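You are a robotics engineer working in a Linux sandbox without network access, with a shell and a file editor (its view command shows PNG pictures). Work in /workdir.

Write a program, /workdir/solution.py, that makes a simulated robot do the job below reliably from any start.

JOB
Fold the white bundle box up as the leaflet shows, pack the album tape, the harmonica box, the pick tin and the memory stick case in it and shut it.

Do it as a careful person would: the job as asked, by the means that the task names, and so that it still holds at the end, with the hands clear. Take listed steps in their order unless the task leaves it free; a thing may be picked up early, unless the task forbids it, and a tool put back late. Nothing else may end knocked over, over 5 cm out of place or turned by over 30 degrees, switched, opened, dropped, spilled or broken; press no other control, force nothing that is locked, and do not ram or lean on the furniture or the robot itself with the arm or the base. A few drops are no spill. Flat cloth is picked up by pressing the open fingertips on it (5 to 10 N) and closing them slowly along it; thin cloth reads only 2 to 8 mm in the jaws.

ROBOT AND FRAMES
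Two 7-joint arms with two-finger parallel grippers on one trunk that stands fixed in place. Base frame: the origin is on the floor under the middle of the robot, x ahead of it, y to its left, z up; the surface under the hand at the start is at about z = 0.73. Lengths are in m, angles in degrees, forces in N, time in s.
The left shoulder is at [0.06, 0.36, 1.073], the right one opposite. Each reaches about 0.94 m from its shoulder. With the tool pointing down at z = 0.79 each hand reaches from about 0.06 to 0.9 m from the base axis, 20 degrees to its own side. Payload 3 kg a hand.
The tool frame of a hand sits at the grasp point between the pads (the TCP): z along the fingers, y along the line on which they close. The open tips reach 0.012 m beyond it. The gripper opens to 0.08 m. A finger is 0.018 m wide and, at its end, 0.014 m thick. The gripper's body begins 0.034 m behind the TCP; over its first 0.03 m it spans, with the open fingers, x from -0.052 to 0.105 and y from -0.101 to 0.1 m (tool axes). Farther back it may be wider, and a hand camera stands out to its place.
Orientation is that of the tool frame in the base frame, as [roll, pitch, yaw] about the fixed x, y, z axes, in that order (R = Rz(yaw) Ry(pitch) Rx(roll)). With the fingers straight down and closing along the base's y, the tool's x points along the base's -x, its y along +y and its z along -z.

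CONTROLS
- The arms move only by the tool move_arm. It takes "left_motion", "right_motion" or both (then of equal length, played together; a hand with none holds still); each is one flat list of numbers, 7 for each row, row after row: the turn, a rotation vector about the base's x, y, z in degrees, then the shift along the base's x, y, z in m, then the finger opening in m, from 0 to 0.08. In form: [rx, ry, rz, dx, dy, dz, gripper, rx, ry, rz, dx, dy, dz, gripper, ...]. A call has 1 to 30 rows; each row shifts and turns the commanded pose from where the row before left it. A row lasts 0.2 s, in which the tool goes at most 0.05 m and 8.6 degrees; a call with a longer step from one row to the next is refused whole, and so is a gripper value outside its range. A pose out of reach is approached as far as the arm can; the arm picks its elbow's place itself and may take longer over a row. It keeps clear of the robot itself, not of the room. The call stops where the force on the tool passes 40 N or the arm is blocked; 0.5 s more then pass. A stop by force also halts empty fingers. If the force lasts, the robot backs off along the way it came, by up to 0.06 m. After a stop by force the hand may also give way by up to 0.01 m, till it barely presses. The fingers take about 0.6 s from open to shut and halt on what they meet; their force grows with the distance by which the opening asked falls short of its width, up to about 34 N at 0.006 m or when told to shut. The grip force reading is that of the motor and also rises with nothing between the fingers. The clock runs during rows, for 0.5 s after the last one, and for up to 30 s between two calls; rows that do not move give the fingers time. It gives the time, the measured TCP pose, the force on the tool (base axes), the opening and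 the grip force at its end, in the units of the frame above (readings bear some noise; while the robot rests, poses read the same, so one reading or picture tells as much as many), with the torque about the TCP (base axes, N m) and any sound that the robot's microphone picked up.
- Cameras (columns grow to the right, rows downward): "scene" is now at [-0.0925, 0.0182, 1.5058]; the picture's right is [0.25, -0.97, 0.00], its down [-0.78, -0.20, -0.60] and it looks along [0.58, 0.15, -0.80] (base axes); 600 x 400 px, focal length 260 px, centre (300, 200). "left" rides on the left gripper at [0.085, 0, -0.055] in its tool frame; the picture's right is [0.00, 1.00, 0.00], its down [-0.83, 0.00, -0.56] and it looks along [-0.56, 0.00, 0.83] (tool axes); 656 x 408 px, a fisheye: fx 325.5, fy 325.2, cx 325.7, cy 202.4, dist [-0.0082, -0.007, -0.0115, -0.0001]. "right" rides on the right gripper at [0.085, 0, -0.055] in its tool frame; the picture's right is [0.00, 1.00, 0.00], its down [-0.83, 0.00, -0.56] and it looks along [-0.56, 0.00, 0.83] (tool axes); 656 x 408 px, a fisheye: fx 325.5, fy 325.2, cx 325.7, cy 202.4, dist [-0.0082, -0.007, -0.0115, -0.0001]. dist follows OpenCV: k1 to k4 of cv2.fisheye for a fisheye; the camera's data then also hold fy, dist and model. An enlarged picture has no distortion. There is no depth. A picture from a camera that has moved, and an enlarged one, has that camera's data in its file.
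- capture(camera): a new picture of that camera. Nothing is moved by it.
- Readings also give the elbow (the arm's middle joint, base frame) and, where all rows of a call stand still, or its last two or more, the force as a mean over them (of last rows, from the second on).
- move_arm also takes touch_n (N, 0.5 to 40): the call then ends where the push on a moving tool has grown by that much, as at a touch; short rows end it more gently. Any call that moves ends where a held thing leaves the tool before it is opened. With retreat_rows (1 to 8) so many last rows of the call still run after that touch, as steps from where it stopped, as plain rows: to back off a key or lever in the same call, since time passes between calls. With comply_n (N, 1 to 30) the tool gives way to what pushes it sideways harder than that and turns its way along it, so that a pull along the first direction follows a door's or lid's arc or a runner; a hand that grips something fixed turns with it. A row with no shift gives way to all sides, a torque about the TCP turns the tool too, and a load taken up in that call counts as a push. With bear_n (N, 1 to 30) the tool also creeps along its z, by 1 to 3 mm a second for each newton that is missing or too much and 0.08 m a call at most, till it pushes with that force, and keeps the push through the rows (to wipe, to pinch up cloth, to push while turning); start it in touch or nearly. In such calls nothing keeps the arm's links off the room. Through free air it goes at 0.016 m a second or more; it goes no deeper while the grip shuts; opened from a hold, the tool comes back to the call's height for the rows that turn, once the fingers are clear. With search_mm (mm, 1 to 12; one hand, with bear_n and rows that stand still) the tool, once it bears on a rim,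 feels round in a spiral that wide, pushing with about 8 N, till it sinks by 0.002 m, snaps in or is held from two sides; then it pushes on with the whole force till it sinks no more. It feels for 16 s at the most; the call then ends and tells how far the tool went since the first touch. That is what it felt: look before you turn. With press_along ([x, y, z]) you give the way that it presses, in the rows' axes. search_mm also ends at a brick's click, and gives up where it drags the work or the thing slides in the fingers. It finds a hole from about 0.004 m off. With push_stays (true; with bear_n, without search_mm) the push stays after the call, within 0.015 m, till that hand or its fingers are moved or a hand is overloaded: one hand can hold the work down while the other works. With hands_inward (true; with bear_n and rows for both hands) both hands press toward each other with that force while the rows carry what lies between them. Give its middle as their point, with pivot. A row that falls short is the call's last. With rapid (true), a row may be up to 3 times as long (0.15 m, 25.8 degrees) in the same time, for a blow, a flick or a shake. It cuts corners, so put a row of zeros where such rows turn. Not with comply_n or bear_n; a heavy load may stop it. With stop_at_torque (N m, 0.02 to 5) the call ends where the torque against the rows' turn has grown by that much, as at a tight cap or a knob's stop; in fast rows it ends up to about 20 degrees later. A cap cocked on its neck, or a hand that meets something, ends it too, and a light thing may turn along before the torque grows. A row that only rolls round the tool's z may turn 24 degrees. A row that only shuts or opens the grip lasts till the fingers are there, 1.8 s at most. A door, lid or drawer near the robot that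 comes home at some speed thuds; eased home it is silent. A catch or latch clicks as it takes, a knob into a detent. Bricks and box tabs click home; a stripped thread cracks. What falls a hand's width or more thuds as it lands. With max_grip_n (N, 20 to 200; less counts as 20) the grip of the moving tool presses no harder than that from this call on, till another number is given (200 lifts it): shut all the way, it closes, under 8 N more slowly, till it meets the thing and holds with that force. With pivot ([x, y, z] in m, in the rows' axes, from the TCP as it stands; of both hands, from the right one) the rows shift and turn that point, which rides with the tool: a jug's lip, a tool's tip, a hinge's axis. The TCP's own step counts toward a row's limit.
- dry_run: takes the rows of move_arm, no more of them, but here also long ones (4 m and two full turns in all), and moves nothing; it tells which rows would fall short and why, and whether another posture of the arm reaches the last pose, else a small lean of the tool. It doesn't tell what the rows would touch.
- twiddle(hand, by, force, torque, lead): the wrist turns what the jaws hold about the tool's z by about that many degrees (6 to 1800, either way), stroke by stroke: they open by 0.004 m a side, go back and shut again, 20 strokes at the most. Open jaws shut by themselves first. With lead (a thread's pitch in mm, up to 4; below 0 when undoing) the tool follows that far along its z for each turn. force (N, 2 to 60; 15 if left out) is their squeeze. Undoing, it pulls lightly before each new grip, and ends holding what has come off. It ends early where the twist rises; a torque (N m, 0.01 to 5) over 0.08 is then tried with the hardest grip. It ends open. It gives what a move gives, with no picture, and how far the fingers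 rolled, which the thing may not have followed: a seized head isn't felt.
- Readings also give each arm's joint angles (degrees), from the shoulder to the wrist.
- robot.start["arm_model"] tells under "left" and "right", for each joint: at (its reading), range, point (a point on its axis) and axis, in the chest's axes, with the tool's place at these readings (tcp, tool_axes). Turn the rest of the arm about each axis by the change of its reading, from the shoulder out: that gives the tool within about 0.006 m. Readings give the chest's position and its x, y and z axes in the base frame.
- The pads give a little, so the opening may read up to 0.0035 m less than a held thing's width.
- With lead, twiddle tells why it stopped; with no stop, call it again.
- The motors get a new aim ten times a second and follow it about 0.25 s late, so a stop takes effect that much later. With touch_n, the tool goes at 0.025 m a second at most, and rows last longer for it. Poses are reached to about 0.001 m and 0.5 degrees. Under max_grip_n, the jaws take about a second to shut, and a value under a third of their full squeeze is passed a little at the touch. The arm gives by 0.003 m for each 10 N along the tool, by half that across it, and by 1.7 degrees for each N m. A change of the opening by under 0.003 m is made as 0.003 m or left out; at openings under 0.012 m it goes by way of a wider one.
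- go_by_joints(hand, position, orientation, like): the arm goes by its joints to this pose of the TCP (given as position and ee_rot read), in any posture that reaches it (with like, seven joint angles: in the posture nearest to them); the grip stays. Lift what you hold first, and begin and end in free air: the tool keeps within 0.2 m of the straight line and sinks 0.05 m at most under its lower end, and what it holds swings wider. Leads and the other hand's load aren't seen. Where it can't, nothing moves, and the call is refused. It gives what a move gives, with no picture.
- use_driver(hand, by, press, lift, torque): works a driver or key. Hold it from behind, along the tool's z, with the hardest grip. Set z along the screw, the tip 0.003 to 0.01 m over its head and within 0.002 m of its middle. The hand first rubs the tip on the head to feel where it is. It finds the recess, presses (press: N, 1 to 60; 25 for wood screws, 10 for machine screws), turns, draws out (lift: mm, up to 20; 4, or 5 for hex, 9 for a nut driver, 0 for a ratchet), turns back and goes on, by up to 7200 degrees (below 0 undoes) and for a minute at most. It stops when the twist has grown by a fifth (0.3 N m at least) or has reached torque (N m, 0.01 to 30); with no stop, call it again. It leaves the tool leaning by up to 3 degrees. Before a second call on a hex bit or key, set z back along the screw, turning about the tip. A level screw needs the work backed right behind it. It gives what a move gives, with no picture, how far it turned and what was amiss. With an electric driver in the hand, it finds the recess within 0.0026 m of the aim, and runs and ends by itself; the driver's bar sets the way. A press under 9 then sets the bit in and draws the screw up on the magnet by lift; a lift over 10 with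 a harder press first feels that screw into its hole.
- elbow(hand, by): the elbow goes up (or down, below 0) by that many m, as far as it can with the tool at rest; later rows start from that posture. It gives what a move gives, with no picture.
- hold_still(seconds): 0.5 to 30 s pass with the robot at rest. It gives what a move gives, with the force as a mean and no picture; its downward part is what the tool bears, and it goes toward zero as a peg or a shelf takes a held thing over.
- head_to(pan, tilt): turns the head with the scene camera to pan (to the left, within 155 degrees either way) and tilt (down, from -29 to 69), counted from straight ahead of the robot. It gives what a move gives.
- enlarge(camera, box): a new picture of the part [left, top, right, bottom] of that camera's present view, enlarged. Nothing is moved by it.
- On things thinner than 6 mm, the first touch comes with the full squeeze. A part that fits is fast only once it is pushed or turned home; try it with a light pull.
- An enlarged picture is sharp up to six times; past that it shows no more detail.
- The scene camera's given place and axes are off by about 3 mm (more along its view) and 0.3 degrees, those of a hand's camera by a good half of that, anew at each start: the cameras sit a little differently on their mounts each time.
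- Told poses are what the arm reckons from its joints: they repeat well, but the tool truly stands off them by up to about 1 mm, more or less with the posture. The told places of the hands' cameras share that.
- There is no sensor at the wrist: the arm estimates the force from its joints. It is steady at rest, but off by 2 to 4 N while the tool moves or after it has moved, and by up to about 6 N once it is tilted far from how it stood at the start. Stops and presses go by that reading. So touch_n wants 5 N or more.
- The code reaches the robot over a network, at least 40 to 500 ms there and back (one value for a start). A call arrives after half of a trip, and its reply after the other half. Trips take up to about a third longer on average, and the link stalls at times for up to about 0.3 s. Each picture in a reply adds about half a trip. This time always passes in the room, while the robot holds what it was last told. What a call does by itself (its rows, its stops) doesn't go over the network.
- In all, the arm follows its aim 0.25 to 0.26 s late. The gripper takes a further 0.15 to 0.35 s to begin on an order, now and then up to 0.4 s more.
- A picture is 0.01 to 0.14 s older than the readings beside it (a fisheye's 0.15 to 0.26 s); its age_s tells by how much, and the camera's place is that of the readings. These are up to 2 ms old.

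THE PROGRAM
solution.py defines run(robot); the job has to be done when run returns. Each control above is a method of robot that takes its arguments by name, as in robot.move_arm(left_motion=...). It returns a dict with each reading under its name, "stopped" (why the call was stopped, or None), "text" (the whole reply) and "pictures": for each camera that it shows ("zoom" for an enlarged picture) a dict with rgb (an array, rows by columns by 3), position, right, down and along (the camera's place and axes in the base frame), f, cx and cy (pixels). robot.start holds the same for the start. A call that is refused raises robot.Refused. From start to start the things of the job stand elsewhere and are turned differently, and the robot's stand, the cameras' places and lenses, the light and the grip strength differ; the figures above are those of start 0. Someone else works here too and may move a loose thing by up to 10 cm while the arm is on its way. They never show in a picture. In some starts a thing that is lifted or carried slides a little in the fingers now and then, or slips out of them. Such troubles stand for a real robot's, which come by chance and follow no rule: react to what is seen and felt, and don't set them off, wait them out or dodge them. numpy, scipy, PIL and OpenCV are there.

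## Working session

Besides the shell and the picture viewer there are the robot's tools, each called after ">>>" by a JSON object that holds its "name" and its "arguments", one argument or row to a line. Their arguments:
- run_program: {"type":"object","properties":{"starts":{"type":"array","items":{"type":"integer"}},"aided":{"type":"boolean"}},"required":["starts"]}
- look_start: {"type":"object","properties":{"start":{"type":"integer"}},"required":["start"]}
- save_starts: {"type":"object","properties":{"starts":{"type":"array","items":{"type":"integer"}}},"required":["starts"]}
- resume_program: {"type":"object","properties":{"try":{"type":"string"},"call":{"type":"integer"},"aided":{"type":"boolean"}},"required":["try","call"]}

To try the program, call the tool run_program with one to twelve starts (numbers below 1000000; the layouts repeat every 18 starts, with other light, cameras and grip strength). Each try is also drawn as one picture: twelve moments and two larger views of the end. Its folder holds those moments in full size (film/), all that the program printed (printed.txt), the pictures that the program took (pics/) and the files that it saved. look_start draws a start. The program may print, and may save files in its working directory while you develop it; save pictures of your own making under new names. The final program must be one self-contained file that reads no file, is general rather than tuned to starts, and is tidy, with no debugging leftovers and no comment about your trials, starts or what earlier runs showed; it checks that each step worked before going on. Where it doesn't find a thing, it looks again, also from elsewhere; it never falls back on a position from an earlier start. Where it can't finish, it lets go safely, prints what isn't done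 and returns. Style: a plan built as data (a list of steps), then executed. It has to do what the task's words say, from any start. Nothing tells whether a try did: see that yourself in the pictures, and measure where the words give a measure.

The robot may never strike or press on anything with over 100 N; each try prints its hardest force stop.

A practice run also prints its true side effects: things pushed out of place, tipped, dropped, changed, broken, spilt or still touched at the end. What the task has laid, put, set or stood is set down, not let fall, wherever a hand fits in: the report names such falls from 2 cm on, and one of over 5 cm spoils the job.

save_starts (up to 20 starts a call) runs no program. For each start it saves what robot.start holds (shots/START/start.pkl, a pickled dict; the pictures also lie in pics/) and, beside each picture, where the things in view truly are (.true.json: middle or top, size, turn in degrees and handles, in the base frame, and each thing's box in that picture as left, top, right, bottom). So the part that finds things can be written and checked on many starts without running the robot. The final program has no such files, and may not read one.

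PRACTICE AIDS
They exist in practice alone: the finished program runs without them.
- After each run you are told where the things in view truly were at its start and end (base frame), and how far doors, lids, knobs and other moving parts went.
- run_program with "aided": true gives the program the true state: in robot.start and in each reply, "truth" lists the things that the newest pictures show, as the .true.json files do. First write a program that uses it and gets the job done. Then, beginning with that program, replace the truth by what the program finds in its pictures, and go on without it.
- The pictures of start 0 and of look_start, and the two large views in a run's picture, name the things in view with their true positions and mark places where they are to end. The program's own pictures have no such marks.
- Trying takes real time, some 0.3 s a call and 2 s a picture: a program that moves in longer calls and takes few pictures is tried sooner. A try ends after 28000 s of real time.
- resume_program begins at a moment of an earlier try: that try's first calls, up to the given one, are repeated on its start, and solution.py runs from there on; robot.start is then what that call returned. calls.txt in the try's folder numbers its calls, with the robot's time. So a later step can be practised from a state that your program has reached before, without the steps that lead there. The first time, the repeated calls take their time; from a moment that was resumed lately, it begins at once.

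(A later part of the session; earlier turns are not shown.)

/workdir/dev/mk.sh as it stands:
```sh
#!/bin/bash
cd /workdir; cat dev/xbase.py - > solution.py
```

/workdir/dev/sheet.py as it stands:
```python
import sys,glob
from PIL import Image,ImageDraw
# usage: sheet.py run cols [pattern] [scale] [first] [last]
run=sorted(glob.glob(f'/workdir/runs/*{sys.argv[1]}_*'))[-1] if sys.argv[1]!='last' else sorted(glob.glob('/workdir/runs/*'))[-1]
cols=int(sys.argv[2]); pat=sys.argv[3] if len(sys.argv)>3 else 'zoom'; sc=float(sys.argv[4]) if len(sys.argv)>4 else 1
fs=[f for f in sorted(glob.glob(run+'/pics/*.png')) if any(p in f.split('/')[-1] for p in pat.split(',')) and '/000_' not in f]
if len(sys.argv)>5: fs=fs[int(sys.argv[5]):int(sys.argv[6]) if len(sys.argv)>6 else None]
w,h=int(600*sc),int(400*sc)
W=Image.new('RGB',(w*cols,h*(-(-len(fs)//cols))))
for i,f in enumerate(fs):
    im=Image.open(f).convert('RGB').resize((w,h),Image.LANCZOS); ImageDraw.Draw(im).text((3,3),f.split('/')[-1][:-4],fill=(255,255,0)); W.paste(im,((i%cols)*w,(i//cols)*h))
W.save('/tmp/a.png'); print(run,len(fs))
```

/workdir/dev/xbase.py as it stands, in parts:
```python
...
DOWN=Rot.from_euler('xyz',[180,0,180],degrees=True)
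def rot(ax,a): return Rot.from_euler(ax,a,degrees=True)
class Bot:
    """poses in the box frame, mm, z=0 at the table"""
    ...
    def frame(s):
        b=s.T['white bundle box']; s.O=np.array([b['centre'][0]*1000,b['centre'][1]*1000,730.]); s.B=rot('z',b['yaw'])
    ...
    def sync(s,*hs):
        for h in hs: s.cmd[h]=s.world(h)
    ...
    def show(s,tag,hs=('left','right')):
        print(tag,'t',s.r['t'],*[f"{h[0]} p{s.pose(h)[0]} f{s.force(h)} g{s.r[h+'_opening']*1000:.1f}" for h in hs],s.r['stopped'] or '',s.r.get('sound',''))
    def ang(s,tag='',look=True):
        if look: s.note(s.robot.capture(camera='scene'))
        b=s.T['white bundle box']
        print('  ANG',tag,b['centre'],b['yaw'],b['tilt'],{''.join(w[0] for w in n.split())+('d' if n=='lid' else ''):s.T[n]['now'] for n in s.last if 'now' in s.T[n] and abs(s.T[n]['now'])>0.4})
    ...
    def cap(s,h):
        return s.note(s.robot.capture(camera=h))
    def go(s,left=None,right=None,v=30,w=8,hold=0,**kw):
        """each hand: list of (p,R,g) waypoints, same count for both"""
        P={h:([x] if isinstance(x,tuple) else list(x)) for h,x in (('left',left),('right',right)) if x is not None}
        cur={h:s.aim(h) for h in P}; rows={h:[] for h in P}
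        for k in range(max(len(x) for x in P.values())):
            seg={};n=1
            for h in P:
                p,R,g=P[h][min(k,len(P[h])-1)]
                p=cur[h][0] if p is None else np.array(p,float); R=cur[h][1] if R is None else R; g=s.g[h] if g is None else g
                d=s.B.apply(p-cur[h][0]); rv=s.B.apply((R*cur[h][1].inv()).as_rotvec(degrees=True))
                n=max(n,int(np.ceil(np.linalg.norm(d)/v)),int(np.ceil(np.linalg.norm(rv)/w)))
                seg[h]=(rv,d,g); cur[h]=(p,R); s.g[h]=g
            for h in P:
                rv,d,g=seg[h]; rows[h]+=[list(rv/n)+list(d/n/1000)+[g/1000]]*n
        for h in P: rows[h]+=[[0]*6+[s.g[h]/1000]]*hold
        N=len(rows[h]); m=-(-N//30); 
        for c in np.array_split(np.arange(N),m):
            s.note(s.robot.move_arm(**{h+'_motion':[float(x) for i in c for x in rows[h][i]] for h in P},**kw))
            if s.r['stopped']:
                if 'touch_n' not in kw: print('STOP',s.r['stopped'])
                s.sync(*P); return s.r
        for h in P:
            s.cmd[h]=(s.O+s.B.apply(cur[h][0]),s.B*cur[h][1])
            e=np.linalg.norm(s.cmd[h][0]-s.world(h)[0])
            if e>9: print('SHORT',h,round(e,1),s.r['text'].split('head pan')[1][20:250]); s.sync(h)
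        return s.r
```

```bash
cd /workdir; python3 dev/sheet.py last 3 right 0.6
```

```text
/workdir/runs/010_start0 9
```

View /tmp/a.png

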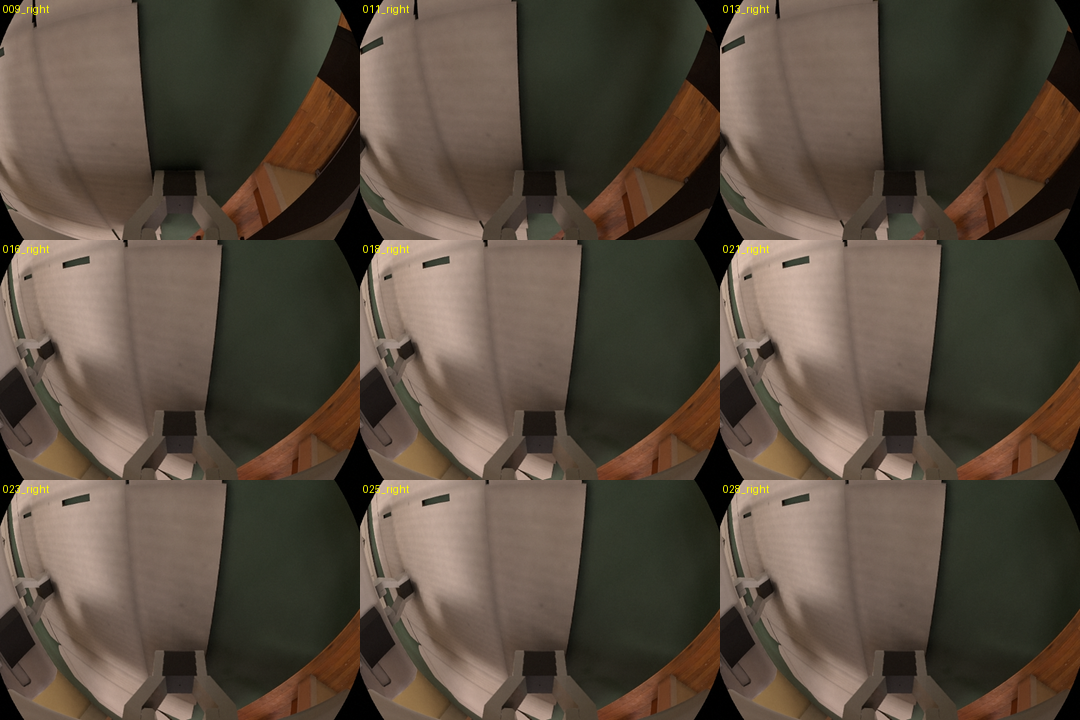

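```bash
cd /workdir; sed -i 's/if e>9:/if e>18:/' dev/xbase.py; dev/mk.sh <<'E'
def run(robot):
    b=Bot(robot); b.frame()
    R0=rot('z',90)*DOWN    # camera toward -v, tool y = -u
    b.go(left=[((-50,350,250),None,0)])
    def at(phi,g,uA=-82,press=13):
        R=rot('y',phi)*R0
        pad=R.apply((0,-g/2,12.5)); out=R.apply((0,-g/2-12,12.5))
        return (np.array([uA-pad[0],0,3-press-min(pad[2],out[2])]),R,g)
    def rep(t): b.show(t,['right']); print(b.r['right_finger_force'],b.B.inv().apply(b.r['right_moment'])*100); b.cap('right'); b.ang(t,False)
    b.go(right=[at(-1.5,80,press=-100),at(-1.5,80,press=-10)])
    b.go(right=[at(-1.5,80)],v=5,hold=2); rep('down')
    b.go(right=[at(-1.5,76),at(-1.5,72,-84),at(-1.5,69,-86)],v=2,hold=3); rep('pinch')
    b.go(right=[at(-1.5,66,-87),at(4,63,-88),at(10,60,-89),at(16,57,-90)],v=20,w=8); rep('16')
    b.go(right=[at(20,50,-90)],v=2,w=2,hold=2); rep('20')
    b.go(right=[at(20,40,-90)],v=2,w=2,hold=2); rep('20')
    b.go(right=[at(20,30,-90)],v=2,w=2,hold=2); rep('20')
    b.go(right=[at(15,55,-90),at(5,80,-90)],v=2,w=2,hold=2); rep('free')
    robot.hold_still(seconds=10); rep('wait')
E
```

```text
(no output)
```

>>> {"name": "run_program", "arguments": {
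  "starts": [0],
  "aided": true
}}

```text
start 0: the program ran to its end; ended at 32 s after 18 calls; force stops 2, the hardest at 40 N; side effects: bundle is still touched; picture: runs/011_start0/film.png
truly, at the start (base frame, m): white bundle box middle [0.558, 0.235, 0.731], turned 19.0 degrees; album tape middle [0.609, -0.096, 0.773], turned -91.0 degrees; white bundle box inside top [0.558, 0.236, 0.733], turned 19.0 degrees; harmonica box middle [0.519, -0.094, 0.751], turned -91.0 degrees; pick tin middle [0.435, -0.041, 0.748], turned -91.0 degrees; memory stick case middle [0.433, -0.136, 0.747], turned -91.0 degrees; bundle goods board middle [0.514, -0.093, 0.742], turned -91.0 degrees; white bundle box back wall middle [0.522, 0.341, 0.731], turned to -0.0 degrees (shut 90.0, open 0.0); white bundle box right back ear middle [0.647, 0.383, 0.731], turned to 0.0 degrees (shut 90.0, open 0.0); white bundle box right side middle [0.683, 0.278, 0.731], turned to 0.0 degrees (shut 90.0, open 0.0); white bundle box lid middle [0.487, 0.442, 0.731], turned to 0.0 degrees (shut 90.0, open 0.0); white bundle box left back ear middle [0.397, 0.298, 0.731], turned to 0.0 degrees (shut 90.0, open 0.0); white bundle box right lid wing middle [0.602, 0.485, 0.731], turned to 0.0 degrees (shut 90.0, open 0.0); white bundle box left side middle [0.433, 0.192, 0.731], turned to 0.0 degrees (shut 90.0, open 0.0); white bundle box front wall middle [0.595, 0.128, 0.731], turned to -0.0 degrees (shut 90.0, open 0.0); white bundle box left lid wing middle [0.371, 0.406, 0.731], turned to 0.0 degrees (shut 90.0, open 0.0)
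truly, at the end (base frame, m): white bundle box middle [0.581, 0.249, 0.731], turned 19.0 degrees; album tape middle [0.609, -0.096, 0.773], turned -91.0 degrees; white bundle box inside top [0.581, 0.251, 0.733], turned 19.0 degrees; harmonica box middle [0.519, -0.094, 0.751], turned -91.0 degrees; pick tin middle [0.435, -0.041, 0.748], turned -91.0 degrees; memory stick case middle [0.433, -0.136, 0.747], turned -91.0 degrees; white bundle box left side middle [0.457, 0.206, 0.733], turned to 4.3 degrees (shut 90.0, open 0.0); white bundle box left front ear middle [0.494, 0.099, 0.734], turned to 0.2 degrees (shut 90.0, open 0.0); white bundle box left back ear middle [0.42, 0.311, 0.734], turned to 0.4 degrees (shut 90.0, open 0.0); white bundle box front wall middle [0.619, 0.143, 0.732], turned to 0.3 degrees (shut 90.0, open 0.0); white bundle box back wall middle [0.544, 0.355, 0.731], turned to 0.0 degrees (shut 90.0, open 0.0); white bundle box wall top middle [0.628, 0.116, 0.732], turned to -0.1 degrees (shut 90.0, open 0.0); white bundle box inner wall middle [0.638, 0.089, 0.732], turned to -0.1 degrees (shut 90.0, open 0.0); white bundle box left lid wing middle [0.393, 0.419, 0.732], turned to 0.0 degrees (shut 90.0, open 0.0); white bundle box lid middle [0.509, 0.456, 0.732], turned to -0.0 degrees (shut 90.0, open 0.0); white bundle box lid flap middle [0.475, 0.553, 0.732], turned to 0.0 degrees (shut 90.0, open 0.0)
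truly, parts that move: white bundle box back wall turns from 90 (shut) to 0 (open) degrees: -0 at the start, -0 to 0.1 on the way, 0 at the end; white bundle box right back ear turns from 90 (shut) to 0 (open) degrees: 0 at the start, 0 to 0 on the way, 0 at the end; white bundle box right side turns from 90 (shut) to 0 (open) degrees: 0 at the start, 0 to 0.2 on the way, 0.2 at the end; white bundle box lid turns from 90 (shut) to 0 (open) degrees: 0 at the start, -0.1 to 0 on the way, -0 at the end; white bundle box left back ear turns from 90 (shut) to 0 (open) degrees: 0 at the start, 0 to 0.5 on the way, 0.4 at the end; white bundle box right lid wing turns from 90 (shut) to 0 (open) degrees: 0 at the start, 0 to 0 on the way, 0 at the end; white bundle box left side turns from 90 (shut) to 0 (open) degrees: 0 at the start, 0 to 20.7 on the way, 4.3 at the end; white bundle box front wall turns from 90 (shut) to 0 (open) degrees: -0 at the start, -0 to 0.9 on the way, 0.3 at the end
down t 8.9 r p[-122.2   -0.8   13.5] f[-8.3 -9.4 22.8] g79.8  
0.0 [12.1  7.5  5. ]
  ANG down [0.559, 0.235, 0.731] 19.0 0 {}
STOP stopped in row 4 (right hand): the force on the tool passed its limit at 40 N (the readings are from after the stop); the commanded pose is now the measured one
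pinch t 10.7 r p[-119.9    0.5   13.8] f[-0.5 -1.2 -0.5] g72.0 stopped in row 4 (right hand): the force on the tool passed its limit at 40 N (the readings are from after the stop); the commanded pose is now the measured one 
0.1 [ 10.6  15.4 -15. ]
  ANG pinch [0.56, 0.237, 0.731] 19.0 0 {}
16 t 12.6 r p[-112.2    3.    23.2] f[-5.3 -2.5 18.6] g59.5  
8.2 [ 10.9 -82.  -21. ]
  ANG 16 [0.566, 0.241, 0.731] 19.0 0 {'ls': 20.6, 'lbe': 0.5, 'fw': 0.9}
20 t 14.7 r p[-109.     2.6   24.3] f[-7.8 -2.3 21.7] g47.4  
0.1 [ 22.5 -29.9 -10. ]
  ANG 20 [0.573, 0.245, 0.731] 19.0 0 {'ls': 4.2, 'fw': 0.8}
20 t 16.8 r p[-104.5    2.7   22.7] f[-7.8 -2.  21.2] g38.2  
0.1 [ 10.7 -36.5 -16. ]
  ANG 20 [0.573, 0.245, 0.731] 19.0 0 {'ls': 4.2, 'fw': 0.5}
20 t 18.9 r p[-99.6   2.6  21. ] f[-8.1 -4.6 23.2] g27.8  
0.0 [ 31.7 -27.8 -21. ]
  ANG 20 [0.573, 0.245, 0.731] 19.0 0 {'ls': 4.2}
STOP stopped in row 3 (right hand): the force on the tool passed its limit at 40 N (the readings are from after the stop); the commanded pose is now the measured one
free t 20.6 r p[-100.1    4.    25.7] f[ 0.1 -2.8  3.1] g48.8 stopped in row 3 (right hand): the force on the tool passed its limit at 40 N (the readings are from after the stop); the commanded pose is now the measured one 
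0.1 [ 35.1  -2.6 -26. ]
  ANG free [0.581, 0.249, 0.731] 19.0 0 {'ls': 4.3}
wait t 20.6 r p[-100.1    4.    25.7] f[ 0.1 -2.8  3.1] g48.8 stopped in row 3 (right hand): the force on the tool passed its limit at 40 N (the readings are from after the stop); the commanded pose is now the measured one 
0.1 [ 35.1  -2.6 -26. ]
  ANG wait [0.581, 0.249, 0.731] 19.0 0 {'ls': 4.3}
```

```bash
cd /workdir; python3 dev/sheet.py last 4 right 0.6
```

```text
/workdir/runs/011_start0 8
```

View /tmp/a.png

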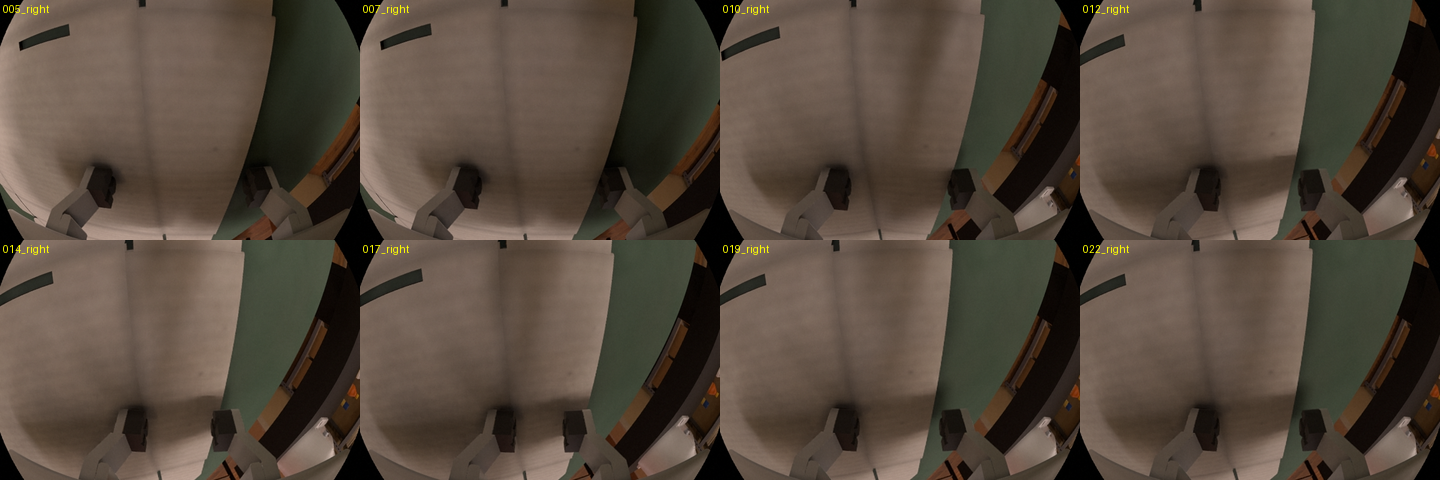

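```bash
cd /workdir; dev/mk.sh <<'E'
def run(robot):
    b=Bot(robot); b.frame()
    R0=rot('z',-90)*DOWN    # camera toward +v, tool y = +u
    H=rot('x',25)*rot('z',90)*DOWN
    b.go(left=[((-185,120,200),R0,0),((-185,50,120),R0,0)],right=[((20,-150,200),H,80),((20,-30,120),H,80)])
    b.go(left=[((-185,50,25),R0,0)],right=[((20,-30,25),H,80)])
    b.go(right=[((20,-30,9),H,80)],v=5,hold=2); b.show('down')
    off=(0,13,12.5)
    def at(a,r,t=0,z=0):
        R=rot('y',-t)*R0
        a=np.radians(a); return (np.array([-106.5-r*np.cos(a),50,z+r*np.sin(a)])-R.apply(off),R,0)
    def rep(t): b.show(t); b.cap('left'); b.ang(t,False)
    b.go(left=[at(0,60,z=30),at(0,60)],v=10,hold=2); b.show('outer')
    b.go(left=[at(0,53),at(0,39)],v=4,hold=2); b.show('edge')
    b.go(left=[at(10,39),at(20,39,5),at(30,39,10)],v=5); rep(30)
    b.go(left=[at(40,39,20),at(50,37,25)],v=5); rep(50)
    b.go(left=[at(30,37,25),at(20,60,25)],v=5,hold=2); rep('free')
    b.go(left=[at(20,45,25),at(30,37,25),at(60,35,25),at(90,35,30)],v=5,hold=2); rep('90')
    b.go(left=[at(60,35,25),at(30,35,25),at(20,60,25)],v=5,hold=2); rep('free')
    robot.hold_still(seconds=10); b.ang('wait')
    b.go(left=[at(20,45,25),at(30,35,25),at(60,35,25),at(90,35,30),at(125,40,35)],v=5,hold=2); rep('120')
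    b.go(left=[at(90,35,30),at(60,35,25),at(30,35,25),at(20,60,25)],v=5,hold=2); rep('free')
    robot.hold_still(seconds=10); b.ang('wait')
E
```

```text
(no output)
```

>>> {"name": "run_program", "arguments": {
  "starts": [0],
  "aided": true
}}

```text
start 0: the program ran to its end; ended at 61 s after 23 calls; force stops 1, the hardest at 40 N; side effects: bundle is still touched; picture: runs/012_start0/film.png
truly, at the start (base frame, m): white bundle box middle [0.558, 0.235, 0.731], turned 19.0 degrees; album tape middle [0.609, -0.096, 0.773], turned -91.0 degrees; white bundle box inside top [0.558, 0.236, 0.733], turned 19.0 degrees; harmonica box middle [0.519, -0.094, 0.751], turned -91.0 degrees; pick tin middle [0.435, -0.041, 0.748], turned -91.0 degrees; memory stick case middle [0.433, -0.136, 0.747], turned -91.0 degrees; bundle goods board middle [0.514, -0.093, 0.742], turned -91.0 degrees; white bundle box back wall middle [0.522, 0.341, 0.731], turned to -0.0 degrees (shut 90.0, open 0.0); white bundle box right back ear middle [0.647, 0.383, 0.731], turned to 0.0 degrees (shut 90.0, open 0.0); white bundle box right side middle [0.683, 0.278, 0.731], turned to 0.0 degrees (shut 90.0, open 0.0); white bundle box lid middle [0.487, 0.442, 0.731], turned to 0.0 degrees (shut 90.0, open 0.0); white bundle box left back ear middle [0.397, 0.298, 0.731], turned to 0.0 degrees (shut 90.0, open 0.0); white bundle box right lid wing middle [0.602, 0.485, 0.731], turned to 0.0 degrees (shut 90.0, open 0.0); white bundle box left side middle [0.433, 0.192, 0.731], turned to 0.0 degrees (shut 90.0, open 0.0); white bundle box front wall middle [0.595, 0.128, 0.731], turned to -0.0 degrees (shut 90.0, open 0.0); white bundle box left lid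 wing middle [0.371, 0.406, 0.731], turned to 0.0 degrees (shut 90.0, open 0.0)
truly, at the end (base frame, m): white bundle box middle [0.572, 0.241, 0.731], turned 19.0 degrees; album tape middle [0.609, -0.096, 0.773], turned -91.0 degrees; white bundle box inside top [0.571, 0.242, 0.733], turned 19.0 degrees; harmonica box middle [0.519, -0.094, 0.751], turned -91.0 degrees; pick tin middle [0.435, -0.041, 0.748], turned -91.0 degrees; memory stick case middle [0.433, -0.136, 0.747], turned -91.0 degrees; white bundle box front wall middle [0.608, 0.135, 0.732], turned to 0.0 degrees (shut 90.0, open 0.0); white bundle box left side middle [0.447, 0.198, 0.732], turned to 0.0 degrees (shut 90.0, open 0.0); white bundle box left back ear middle [0.411, 0.304, 0.732], turned to 0.0 degrees (shut 90.0, open 0.0); white bundle box wall top middle [0.618, 0.107, 0.732], turned to -0.0 degrees (shut 90.0, open 0.0); white bundle box right side middle [0.697, 0.284, 0.732], turned to 0.0 degrees (shut 90.0, open 0.0); white bundle box inner wall middle [0.627, 0.081, 0.732], turned to -0.0 degrees (shut 90.0, open 0.0); white bundle box back wall middle [0.536, 0.347, 0.731], turned to 0.0 degrees (shut 90.0, open 0.0); white bundle box right front ear middle [0.733, 0.177, 0.732], turned to 0.0 degrees (shut 90.0, open 0.0); white bundle box left front ear middle [0.484, 0.092, 0.732], turned to 0.0 degrees (shut 90.0, open 0.0); white bundle box left lid wing middle [0.384, 0.412, 0.732], turned to 0.0 degrees (shut 90.0, open 0.0)
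truly, parts that move: white bundle box back wall turns from 90 (shut) to 0 (open) degrees: -0 at the start, -0 to -0 on the way, 0 at the end; white bundle box right back ear turns from 90 (shut) to 0 (open) degrees: 0 at the start, 0 to 0 on the way, 0 at the end; white bundle box right side turns from 90 (shut) to 0 (open) degrees: 0 at the start, 0 to 0 on the way, 0 at the end; white bundle box lid turns from 90 (shut) to 0 (open) degrees: 0 at the start, 0 to 0 on the way, 0 at the end; white bundle box left back ear turns from 90 (shut) to 0 (open) degrees: 0 at the start, 0 to 0 on the way, 0 at the end; white bundle box right lid wing turns from 90 (shut) to 0 (open) degrees: 0 at the start, 0 to 0 on the way, 0 at the end; white bundle box left side turns from 90 (shut) to 0 (open) degrees: 0 at the start, 0 to 0 on the way, 0 at the end; white bundle box front wall turns from 90 (shut) to 0 (open) degrees: -0 at the start, -0 to -0 on the way, 0 at the end
down t 7.9 l p[-185.1   49.7   24.2] f[0.7 0.3 0.7] g0.0 r p[ 20.4 -30.5  17.4] f[-4.8 -2.3 14.4] g80.0  
STOP stopped in row 7 (left hand): the force on the tool passed its limit at 40 N (the readings are from after the stop); the commanded pose is now the measured one
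outer t 10.0 l p[-179.6   49.9   12.7] f[ 0.5 -0.2  1. ] g9.9 r p[ 20.6 -30.4  17.6] f[ 0.4  0.4 -0.4] g80.0 stopped in row 7 (left hand): the force on the tool passed its limit at 40 N (the readings are from after the stop); the commanded pose is now the measured one 
edge t 12.3 l p[-158.7   49.5   12.3] f[-0.1 -0.8  0.6] g0.0 r p[ 20.6 -30.5  17.6] f[ 0.1 -0.3  0. ] g80.0  
30 t 14.3 l p[-155.4   49.5   29.5] f[ 0.4 -0.4  0.1] g0.0 r p[ 20.3 -30.6  17.7] f[ 0.7 -0.2  0.2] g80.0  
  ANG 30 [0.571, 0.239, 0.731] 19.0 0 {}
50 t 16.2 l p[-147.4   49.5   33.9] f[1.2 0.2 0.3] g0.0 r p[ 20.4 -30.6  17.6] f[ 0.3 -1.   0.7] g80.0  
  ANG 50 [0.571, 0.239, 0.731] 19.0 0 {}
free t 19.4 l p[-180.4   48.8   26. ] f[ 0.6 -0.7  0.1] g0.0 r p[ 20.5 -30.5  17.6] f[ 0.7 -0.4  0.2] g80.0  
  ANG free [0.571, 0.239, 0.731] 19.0 0 {}
90 t 23.7 l p[-125.2   49.3   39.4] f[ 0.2 -0.6  0.8] g0.0 r p[ 20.5 -30.5  17.6] f[ 0.5 -0.5  0.4] g80.0  
  ANG 90 [0.571, 0.239, 0.731] 19.0 0 {}
free t 28.0 l p[-180.5   49.9   25.8] f[ 0.9 -0.4 -0.9] g0.0 r p[ 20.5 -30.4  17.6] f[ 0.7 -0.4  0.5] g80.0  
  ANG free [0.571, 0.24, 0.731] 19.0 0 {}
  ANG wait [0.571, 0.24, 0.731] 19.0 0 {}
120 t 44.4 l p[-102.3   50.1   34.5] f[-0.9  0.3 -0.1] g0.0 r p[ 20.5 -30.4  17.6] f[ 0.7 -0.5  0.8] g80.0  
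  ANG 120 [0.572, 0.24, 0.731] 19.0 0 {}
free t 49.8 l p[-180.5   49.2   25.8] f[-0.3  0.3  0.4] g0.0 r p[ 20.5 -30.5  17.6] f[ 0.9 -0.2  0.7] g80.0  
  ANG free [0.572, 0.241, 0.731] 19.0 0 {}
  ANG wait [0.572, 0.241, 0.731] 19.0 0 {}
```

```bash
cd /workdir; python3 dev/sheet.py last 4 left 0.6
```

```text
/workdir/runs/012_start0 7
```

View /tmp/a.png

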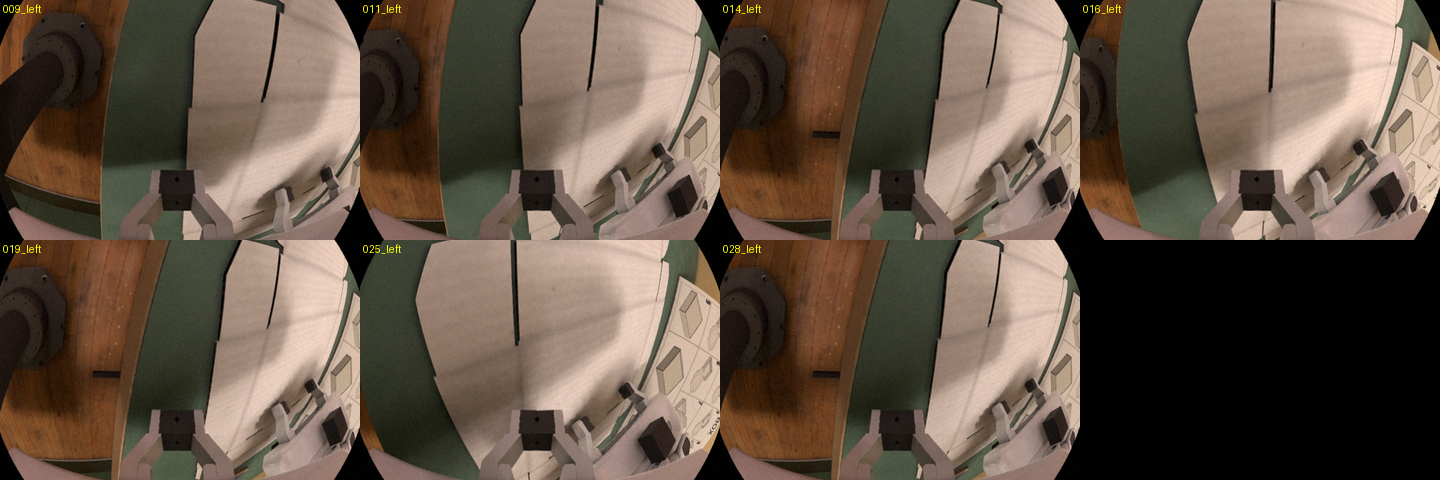

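```bash
cd /workdir; python3 - <<'E'
s=open('dev/xbase.py').read()
s=s.replace("print('STOP',s.r['stopped'])","print('STOP',s.r['stopped'][:90]); s.sync('left','right'); s.show('stop'); s.ang('stop'); raise SystemExit")
s=s.replace("s.r['stopped'] or ''","(s.r['stopped'] or '')[:20]")
open('dev/xbase.py','w').write(s)
s=open('solution.py').read()
s=s[s.index('def run(robot)'):]
s=s.replace("b.go(left=[at(0,60,z=30),at(0,60)],v=10,hold=2)","b.go(left=[at(0,60,z=5),at(0,60)],v=2,hold=2)").replace("b.go(right=[((20,-30,9),H,80)],v=5","b.go(right=[((20,-30,7),H,80)],v=2")
s=s.replace("b.go(left=[at(0,53),at(0,39)],v=4","b.go(left=[at(0,53),at(0,39)],v=2")
open('solution.py','w').write(open('dev/xbase.py').read()+s)
E
```

```text
(no output)
```

>>> {"name": "run_program", "arguments": {
  "starts": [0],
  "aided": true
}}

```text
start 0: the program ran to its end; ended at 14 s after 6 calls; force stops 1, the hardest at 40 N; side effects: bundle is still touched; picture: runs/013_start0/film.png
truly, at the start (base frame, m): white bundle box middle [0.558, 0.235, 0.731], turned 19.0 degrees; album tape middle [0.609, -0.096, 0.773], turned -91.0 degrees; white bundle box inside top [0.558, 0.236, 0.733], turned 19.0 degrees; harmonica box middle [0.519, -0.094, 0.751], turned -91.0 degrees; pick tin middle [0.435, -0.041, 0.748], turned -91.0 degrees; memory stick case middle [0.433, -0.136, 0.747], turned -91.0 degrees; bundle goods board middle [0.514, -0.093, 0.742], turned -91.0 degrees; white bundle box back wall middle [0.522, 0.341, 0.731], turned to -0.0 degrees (shut 90.0, open 0.0); white bundle box right back ear middle [0.647, 0.383, 0.731], turned to 0.0 degrees (shut 90.0, open 0.0); white bundle box right side middle [0.683, 0.278, 0.731], turned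 to 0.0 degrees (shut 90.0, open 0.0); white bundle box lid middle [0.487, 0.442, 0.731], turned to 0.0 degrees (shut 90.0, open 0.0); white bundle box left back ear middle [0.397, 0.298, 0.731], turned to 0.0 degrees (shut 90.0, open 0.0); white bundle box right lid wing middle [0.602, 0.485, 0.731], turned to 0.0 degrees (shut 90.0, open 0.0); white bundle box left side middle [0.433, 0.192, 0.731], turned to 0.0 degrees (shut 90.0, open 0.0); white bundle box front wall middle [0.595, 0.128, 0.731], turned to -0.0 degrees (shut 90.0, open 0.0); white bundle box left lid wing middle [0.371, 0.406, 0.731], turned to 0.0 degrees (shut 90.0, open 0.0)
truly, at the end (base frame, m): white bundle box middle [0.56, 0.235, 0.731], turned 19.0 degrees; album tape middle [0.609, -0.096, 0.773], turned -91.0 degrees; white bundle box inside top [0.559, 0.237, 0.733], turned 19.0 degrees; harmonica box middle [0.519, -0.094, 0.751], turned -91.0 degrees; pick tin middle [0.435, -0.041, 0.748], turned -91.0 degrees; memory stick case middle [0.433, -0.136, 0.747], turned -91.0 degrees; white bundle box left side middle [0.435, 0.193, 0.732], turned to 0.0 degrees (shut 90.0, open 0.0); white bundle box left back ear middle [0.399, 0.299, 0.732], turned to 0.0 degrees (shut 90.0, open 0.0); white bundle box front wall middle [0.596, 0.129, 0.732], turned to 0.0 degrees (shut 90.0, open 0.0); white bundle box wall top middle [0.606, 0.102, 0.732], turned to -0.0 degrees (shut 90.0, open 0.0); white bundle box right side middle [0.685, 0.278, 0.732], turned to 0.0 degrees (shut 90.0, open 0.0); white bundle box right front ear middle [0.721, 0.172, 0.732], turned to 0.0 degrees (shut 90.0, open 0.0); white bundle box inner wall middle [0.615, 0.075, 0.732], turned to -0.0 degrees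 (shut 90.0, open 0.0); white bundle box back wall middle [0.524, 0.342, 0.731], turned to 0.0 degrees (shut 90.0, open 0.0); white bundle box left front ear middle [0.471, 0.086, 0.732], turned to 0.0 degrees (shut 90.0, open 0.0); white bundle box left lid wing middle [0.373, 0.407, 0.732], turned to 0.0 degrees (shut 90.0, open 0.0)
truly, parts that move: white bundle box back wall turns from 90 (shut) to 0 (open) degrees: -0 at the start, -0 to -0 on the way, 0 at the end; white bundle box right back ear turns from 90 (shut) to 0 (open) degrees: 0 at the start, 0 to 0 on the way, 0 at the end; white bundle box right side turns from 90 (shut) to 0 (open) degrees: 0 at the start, 0 to 0 on the way, 0 at the end; white bundle box lid turns from 90 (shut) to 0 (open) degrees: 0 at the start, 0 to 0 on the way, 0 at the end; white bundle box left back ear turns from 90 (shut) to 0 (open) degrees: 0 at the start, 0 to 0 on the way, 0 at the end; white bundle box right lid wing turns from 90 (shut) to 0 (open) degrees: 0 at the start, 0 to 0 on the way, 0 at the end; white bundle box left side turns from 90 (shut) to 0 (open) degrees: 0 at the start, 0 to 0 on the way, 0 at the end; white bundle box front wall turns from 90 (shut) to 0 (open) degrees: -0 at the start, -0 to -0 on the way, 0 at the end
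down t 8.9 l p[-185.2   49.7   24.3] f[0.9 0.1 0.7] g0.0 r p[ 20.2 -30.4  17.3] f[-6.3 -3.1 18.3] g80.0  
outer t 11.7 l p[-180.3   49.7   12.5] f[0.9 0.  2.6] g0.0 r p[ 20.3 -30.5  17.3] f[-6.  -3.1 18.3] g80.0  
STOP stopped in row 5 (left hand): the force on the tool passed its limit at 40 N (the readings
stop t 13.3 l p[-174.6   49.9   12.6] f[1.3 0.6 3.4] g9.9 r p[ 20.6 -30.6  17.7] f[ 0.8 -0.9  1.4] g79.8 stopped in row 5 (le 
  ANG stop [0.56, 0.235, 0.731] 19.0 0 {}
```

```bash
cd /workdir; python3 dev/sheet.py last 4 left 0.6
```

```text
Traceback (most recent call last):
    fh = fp.fileno()
         ^^^^^^^^^
AttributeError: '_idat' object has no attribute 'fileno'

During handling of the above exception, another exception occurred:

Traceback (most recent call last):
  File "/workdir/dev/sheet.py", line 12, in <module>
    W.save('/tmp/a.png'); print(run,len(fs))
    ~~~~~~^^^^^^^^^^^^^^
ValueError: cannot write empty image
```

View /tmp/a.png

```bash
cd /workdir; python3 - <<'E'
s=open('dev/xbase.py').read()
s=s.replace("if 'touch_n' not in kw: print","if 'touch_n' not in kw and not soft: print").replace("hold=0,**kw","hold=0,soft=False,**kw")
open('dev/xbase.py','w').write(s)
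E
dev/mk.sh <<'E'
def run(robot):
    b=Bot(robot); b.frame()
    R0=rot('z',-90)*DOWN
    b.go(left=[((-200,20,200),R0,0),((-200,20,20),R0,0)])
    for nm,R in (('flat',R0),('tilt',rot('y',4)*rot('x',4)*R0)):
      for g in (0,15):
        for z in (12.3,10.5):
            z+=0 if nm=='flat' else 1.5+g*0.035
            b.go(left=[((-200,20,17),R,g)],v=5,hold=2)
            b.go(left=[((-200,20,z),R,g)],v=1,hold=2,soft=True); b.show(f'{nm} {g} {z}',['left'])
            for u in (-185,-200):
                b.go(left=[((u,20,z),R,g)],v=2,soft=True); b.show('   slide',['left'])
                if b.r['stopped']: print(b.r['stopped'][:30]); break
E
```

```text
(no output)
```

>>> {"name": "run_program", "arguments": {
  "starts": [0],
  "aided": true
}}

```text
start 0: the program ran to its end; ended at 63 s after 31 calls; force stops 2, the hardest at 40 N; side effects: none; picture: runs/014_start0/film.png
truly, at the start (base frame, m): white bundle box middle [0.558, 0.235, 0.731], turned 19.0 degrees; album tape middle [0.609, -0.096, 0.773], turned -91.0 degrees; white bundle box inside top [0.558, 0.236, 0.733], turned 19.0 degrees; harmonica box middle [0.519, -0.094, 0.751], turned -91.0 degrees; pick tin middle [0.435, -0.041, 0.748], turned -91.0 degrees; memory stick case middle [0.433, -0.136, 0.747], turned -91.0 degrees; bundle goods board middle [0.514, -0.093, 0.742], turned -91.0 degrees; white bundle box back wall middle [0.522, 0.341, 0.731], turned to -0.0 degrees (shut 90.0, open 0.0); white bundle box right back ear middle [0.647, 0.383, 0.731], turned to 0.0 degrees (shut 90.0, open 0.0); white bundle box right side middle [0.683, 0.278, 0.731], turned to 0.0 degrees (shut 90.0, open 0.0); white bundle box lid middle [0.487, 0.442, 0.731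], turned to 0.0 degrees (shut 90.0, open 0.0); white bundle box left back ear middle [0.397, 0.298, 0.731], turned to 0.0 degrees (shut 90.0, open 0.0); white bundle box right lid wing middle [0.602, 0.485, 0.731], turned to 0.0 degrees (shut 90.0, open 0.0); white bundle box left side middle [0.433, 0.192, 0.731], turned to 0.0 degrees (shut 90.0, open 0.0); white bundle box front wall middle [0.595, 0.128, 0.731], turned to -0.0 degrees (shut 90.0, open 0.0); white bundle box left lid wing middle [0.371, 0.406, 0.731], turned to 0.0 degrees (shut 90.0, open 0.0)
truly, at the end (base frame, m): white bundle box middle [0.558, 0.235, 0.731], turned 19.0 degrees; album tape middle [0.609, -0.096, 0.773], turned -91.0 degrees; white bundle box inside top [0.558, 0.236, 0.733], turned 19.0 degrees; harmonica box middle [0.519, -0.094, 0.751], turned -91.0 degrees; pick tin middle [0.435, -0.041, 0.748], turned -91.0 degrees; memory stick case middle [0.433, -0.136, 0.747], turned -91.0 degrees; white bundle box left side middle [0.433, 0.192, 0.731], turned to 0.0 degrees (shut 90.0, open 0.0); white bundle box left back ear middle [0.397, 0.298, 0.731], turned to 0.0 degrees (shut 90.0, open 0.0); white bundle box left front ear middle [0.47, 0.086, 0.731], turned to -0.0 degrees (shut 90.0, open 0.0); white bundle box left lid wing middle [0.371, 0.406, 0.731], turned to 0.0 degrees (shut 90.0, open 0.0); white bundle box back wall middle [0.522, 0.341, 0.731], turned to -0.0 degrees (shut 90.0, open 0.0); white bundle box front wall middle [0.595, 0.128, 0.731], turned to -0.0 degrees (shut 90.0, open 0.0); white bundle box wall top middle [0.604, 0.101, 0.731], turned to -0.0 degrees (shut 90.0, open 0.0); bundle goods board middle [0.514, -0.093, 0.742], turned -91.0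 degrees; white bundle box inner wall middle [0.613, 0.074, 0.731], turned to -0.0 degrees (shut 90.0, open 0.0); white bundle box lid middle [0.487, 0.442, 0.731], turned to 0.0 degrees (shut 90.0, open 0.0)
truly, parts that move: white bundle box back wall turns from 90 (shut) to 0 (open) degrees: -0 at the start, -0 to -0 on the way, -0 at the end; white bundle box right back ear turns from 90 (shut) to 0 (open) degrees: 0 at the start, 0 to 0 on the way, 0 at the end; white bundle box right side turns from 90 (shut) to 0 (open) degrees: 0 at the start, 0 to 0 on the way, 0 at the end; white bundle box lid turns from 90 (shut) to 0 (open) degrees: 0 at the start, 0 to 0 on the way, 0 at the end; white bundle box left back ear turns from 90 (shut) to 0 (open) degrees: 0 at the start, 0 to 0 on the way, 0 at the end; white bundle box right lid wing turns from 90 (shut) to 0 (open) degrees: 0 at the start, 0 to 0 on the way, 0 at the end; white bundle box left side turns from 90 (shut) to 0 (open) degrees: 0 at the start, 0 to 0 on the way, 0 at the end; white bundle box front wall turns from 90 (shut) to 0 (open) degrees: -0 at the start, -0 to -0 on the way, -0 at the end
flat 0 12.3 t 7.2 l p[-199.8   20.5   12.6] f[1.4 0.  1.1] g0.0  
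   slide t 9.5 l p[-184.7   20.    12.6] f[-0.2  1.1  0.6] g0.0  
   slide t 11.8 l p[-200.1   19.7   12.7] f[ 1.  -0.4  0.6] g0.0  
flat 0 10.5 t 15.7 l p[-200.2   20.1   12.4] f[ 1.2 -0.4  3. ] g0.0  
   slide t 17.1 l p[-196.6   19.9   12.3] f[ 2.5 -0.8 -0.2] g8.6 stopped in row 4 (le 
stopped in row 4 (left hand): 
flat 15 12.3 t 20.8 l p[-200.5   20.    12.8] f[ 1.5 -0.1  0. ] g15.0  
   slide t 23.1 l p[-185.6   18.8   12.6] f[ 0.9 -0.4  0.2] g15.0  
   slide t 25.5 l p[-200.8   20.    12.8] f[ 2.1 -0.8 -1.1] g15.0  
flat 15 10.5 t 29.4 l p[-200.6   19.9   12.4] f[ 0.6 -0.7  2.8] g15.0  
   slide t 30.7 l p[-199.4   20.1   12.5] f[ 0.8 -0.9 -0.3] g15.0 stopped in row 3 (le 
stopped in row 3 (left hand): 
tilt 0 13.8 t 34.0 l p[-199.5   19.4   14.1] f[ 0.5  0.2 -0.4] g0.0  
   slide t 36.3 l p[-184.2   19.    14.1] f[-0.5 -1.2 -0.1] g0.0  
   slide t 38.6 l p[-199.9   19.6   13.9] f[-0.1 -0.6 -0.3] g0.0  
tilt 0 12.0 t 42.1 l p[-199.3   19.5   13.7] f[-1.6  1.1  6.2] g0.0  
   slide t 44.5 l p[-186.4   19.3   13.9] f[-7.7  0.2  7. ] g0.0  
   slide t 46.8 l p[-196.8   19.2   13.8] f[4.7 0.8 5.8] g0.0  
tilt 15 14.325000000000001 t 49.9 l p[-199.6   19.2   14.6] f[ 0.  -0.9  0.1] g15.0  
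   slide t 52.2 l p[-185.2   19.4   14.4] f[-1.1 -1.4  1.8] g14.7  
   slide t 54.6 l p[-199.3   19.5   14.6] f[ 1.4 -1.5 -0.5] g15.0  
tilt 15 12.525 t 58.0 l p[-199.2   19.4   14.1] f[1.7 1.1 4.5] g15.0  
   slide t 60.4 l p[-186.4   19.3   14.4] f[-6.2 -1.4  6.4] g14.1  
   slide t 62.7 l p[-197.6   19.3   14.2] f[5.9 0.1 5.2] g15.5
```

```bash
cd /workdir; dev/mk.sh <<'E'
def run(robot):
    b=Bot(robot); b.frame()
    R0=rot('z',-90)*DOWN    # camera toward +v, tool y = +u
    H=rot('x',25)*rot('z',90)*DOWN
    b.go(left=[((-185,120,200),R0,0),((-185,50,120),R0,0)],right=[((20,-150,200),H,80),((20,-30,120),H,80)])
    b.go(left=[((-185,50,25),R0,0)],right=[((20,-30,25),H,80)])
    b.go(right=[((20,-30,7),H,80)],v=2,hold=2); b.show('down')
    off=(0,13,12.5)
    def at(a,r,t=-2,z=0):
        R=rot('y',-t)*R0
        a=np.radians(a); return (np.array([-106.5-r*np.cos(a),50,z+r*np.sin(a)])-R.apply(off),R,0)
    def rep(t): b.show(t); b.cap('left'); b.ang(t,False)
    b.go(left=[at(0,60,z=5),at(0,60)],v=2,hold=2); b.show('outer')
    b.go(left=[at(0,53),at(0,39,z=1)],v=2,hold=2); b.show('edge')
    b.go(left=[at(10,39),at(20,39,5),at(30,39,10)],v=5); rep(30)
    b.go(left=[at(40,39,20),at(50,37,25)],v=5); rep(50)
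    b.go(left=[at(30,37,25),at(20,60,25)],v=5,hold=2); rep('free')
    b.go(left=[at(20,45,25),at(30,37,25),at(60,35,25),at(90,35,30)],v=5,hold=2); rep('90')
    b.go(left=[at(60,35,25),at(30,35,25),at(20,60,25)],v=5,hold=2); rep('free')
    robot.hold_still(seconds=10); b.ang('wait')
    b.go(left=[at(20,45,25),at(30,35,25),at(60,35,25),at(90,35,30),at(125,40,35)],v=5,hold=2); rep('120')
    b.go(left=[at(90,35,30),at(60,35,25),at(30,35,25),at(20,60,25)],v=5,hold=2); rep('free')
    robot.hold_still(seconds=10); b.ang('wait')
E
```

```text
(no output)
```

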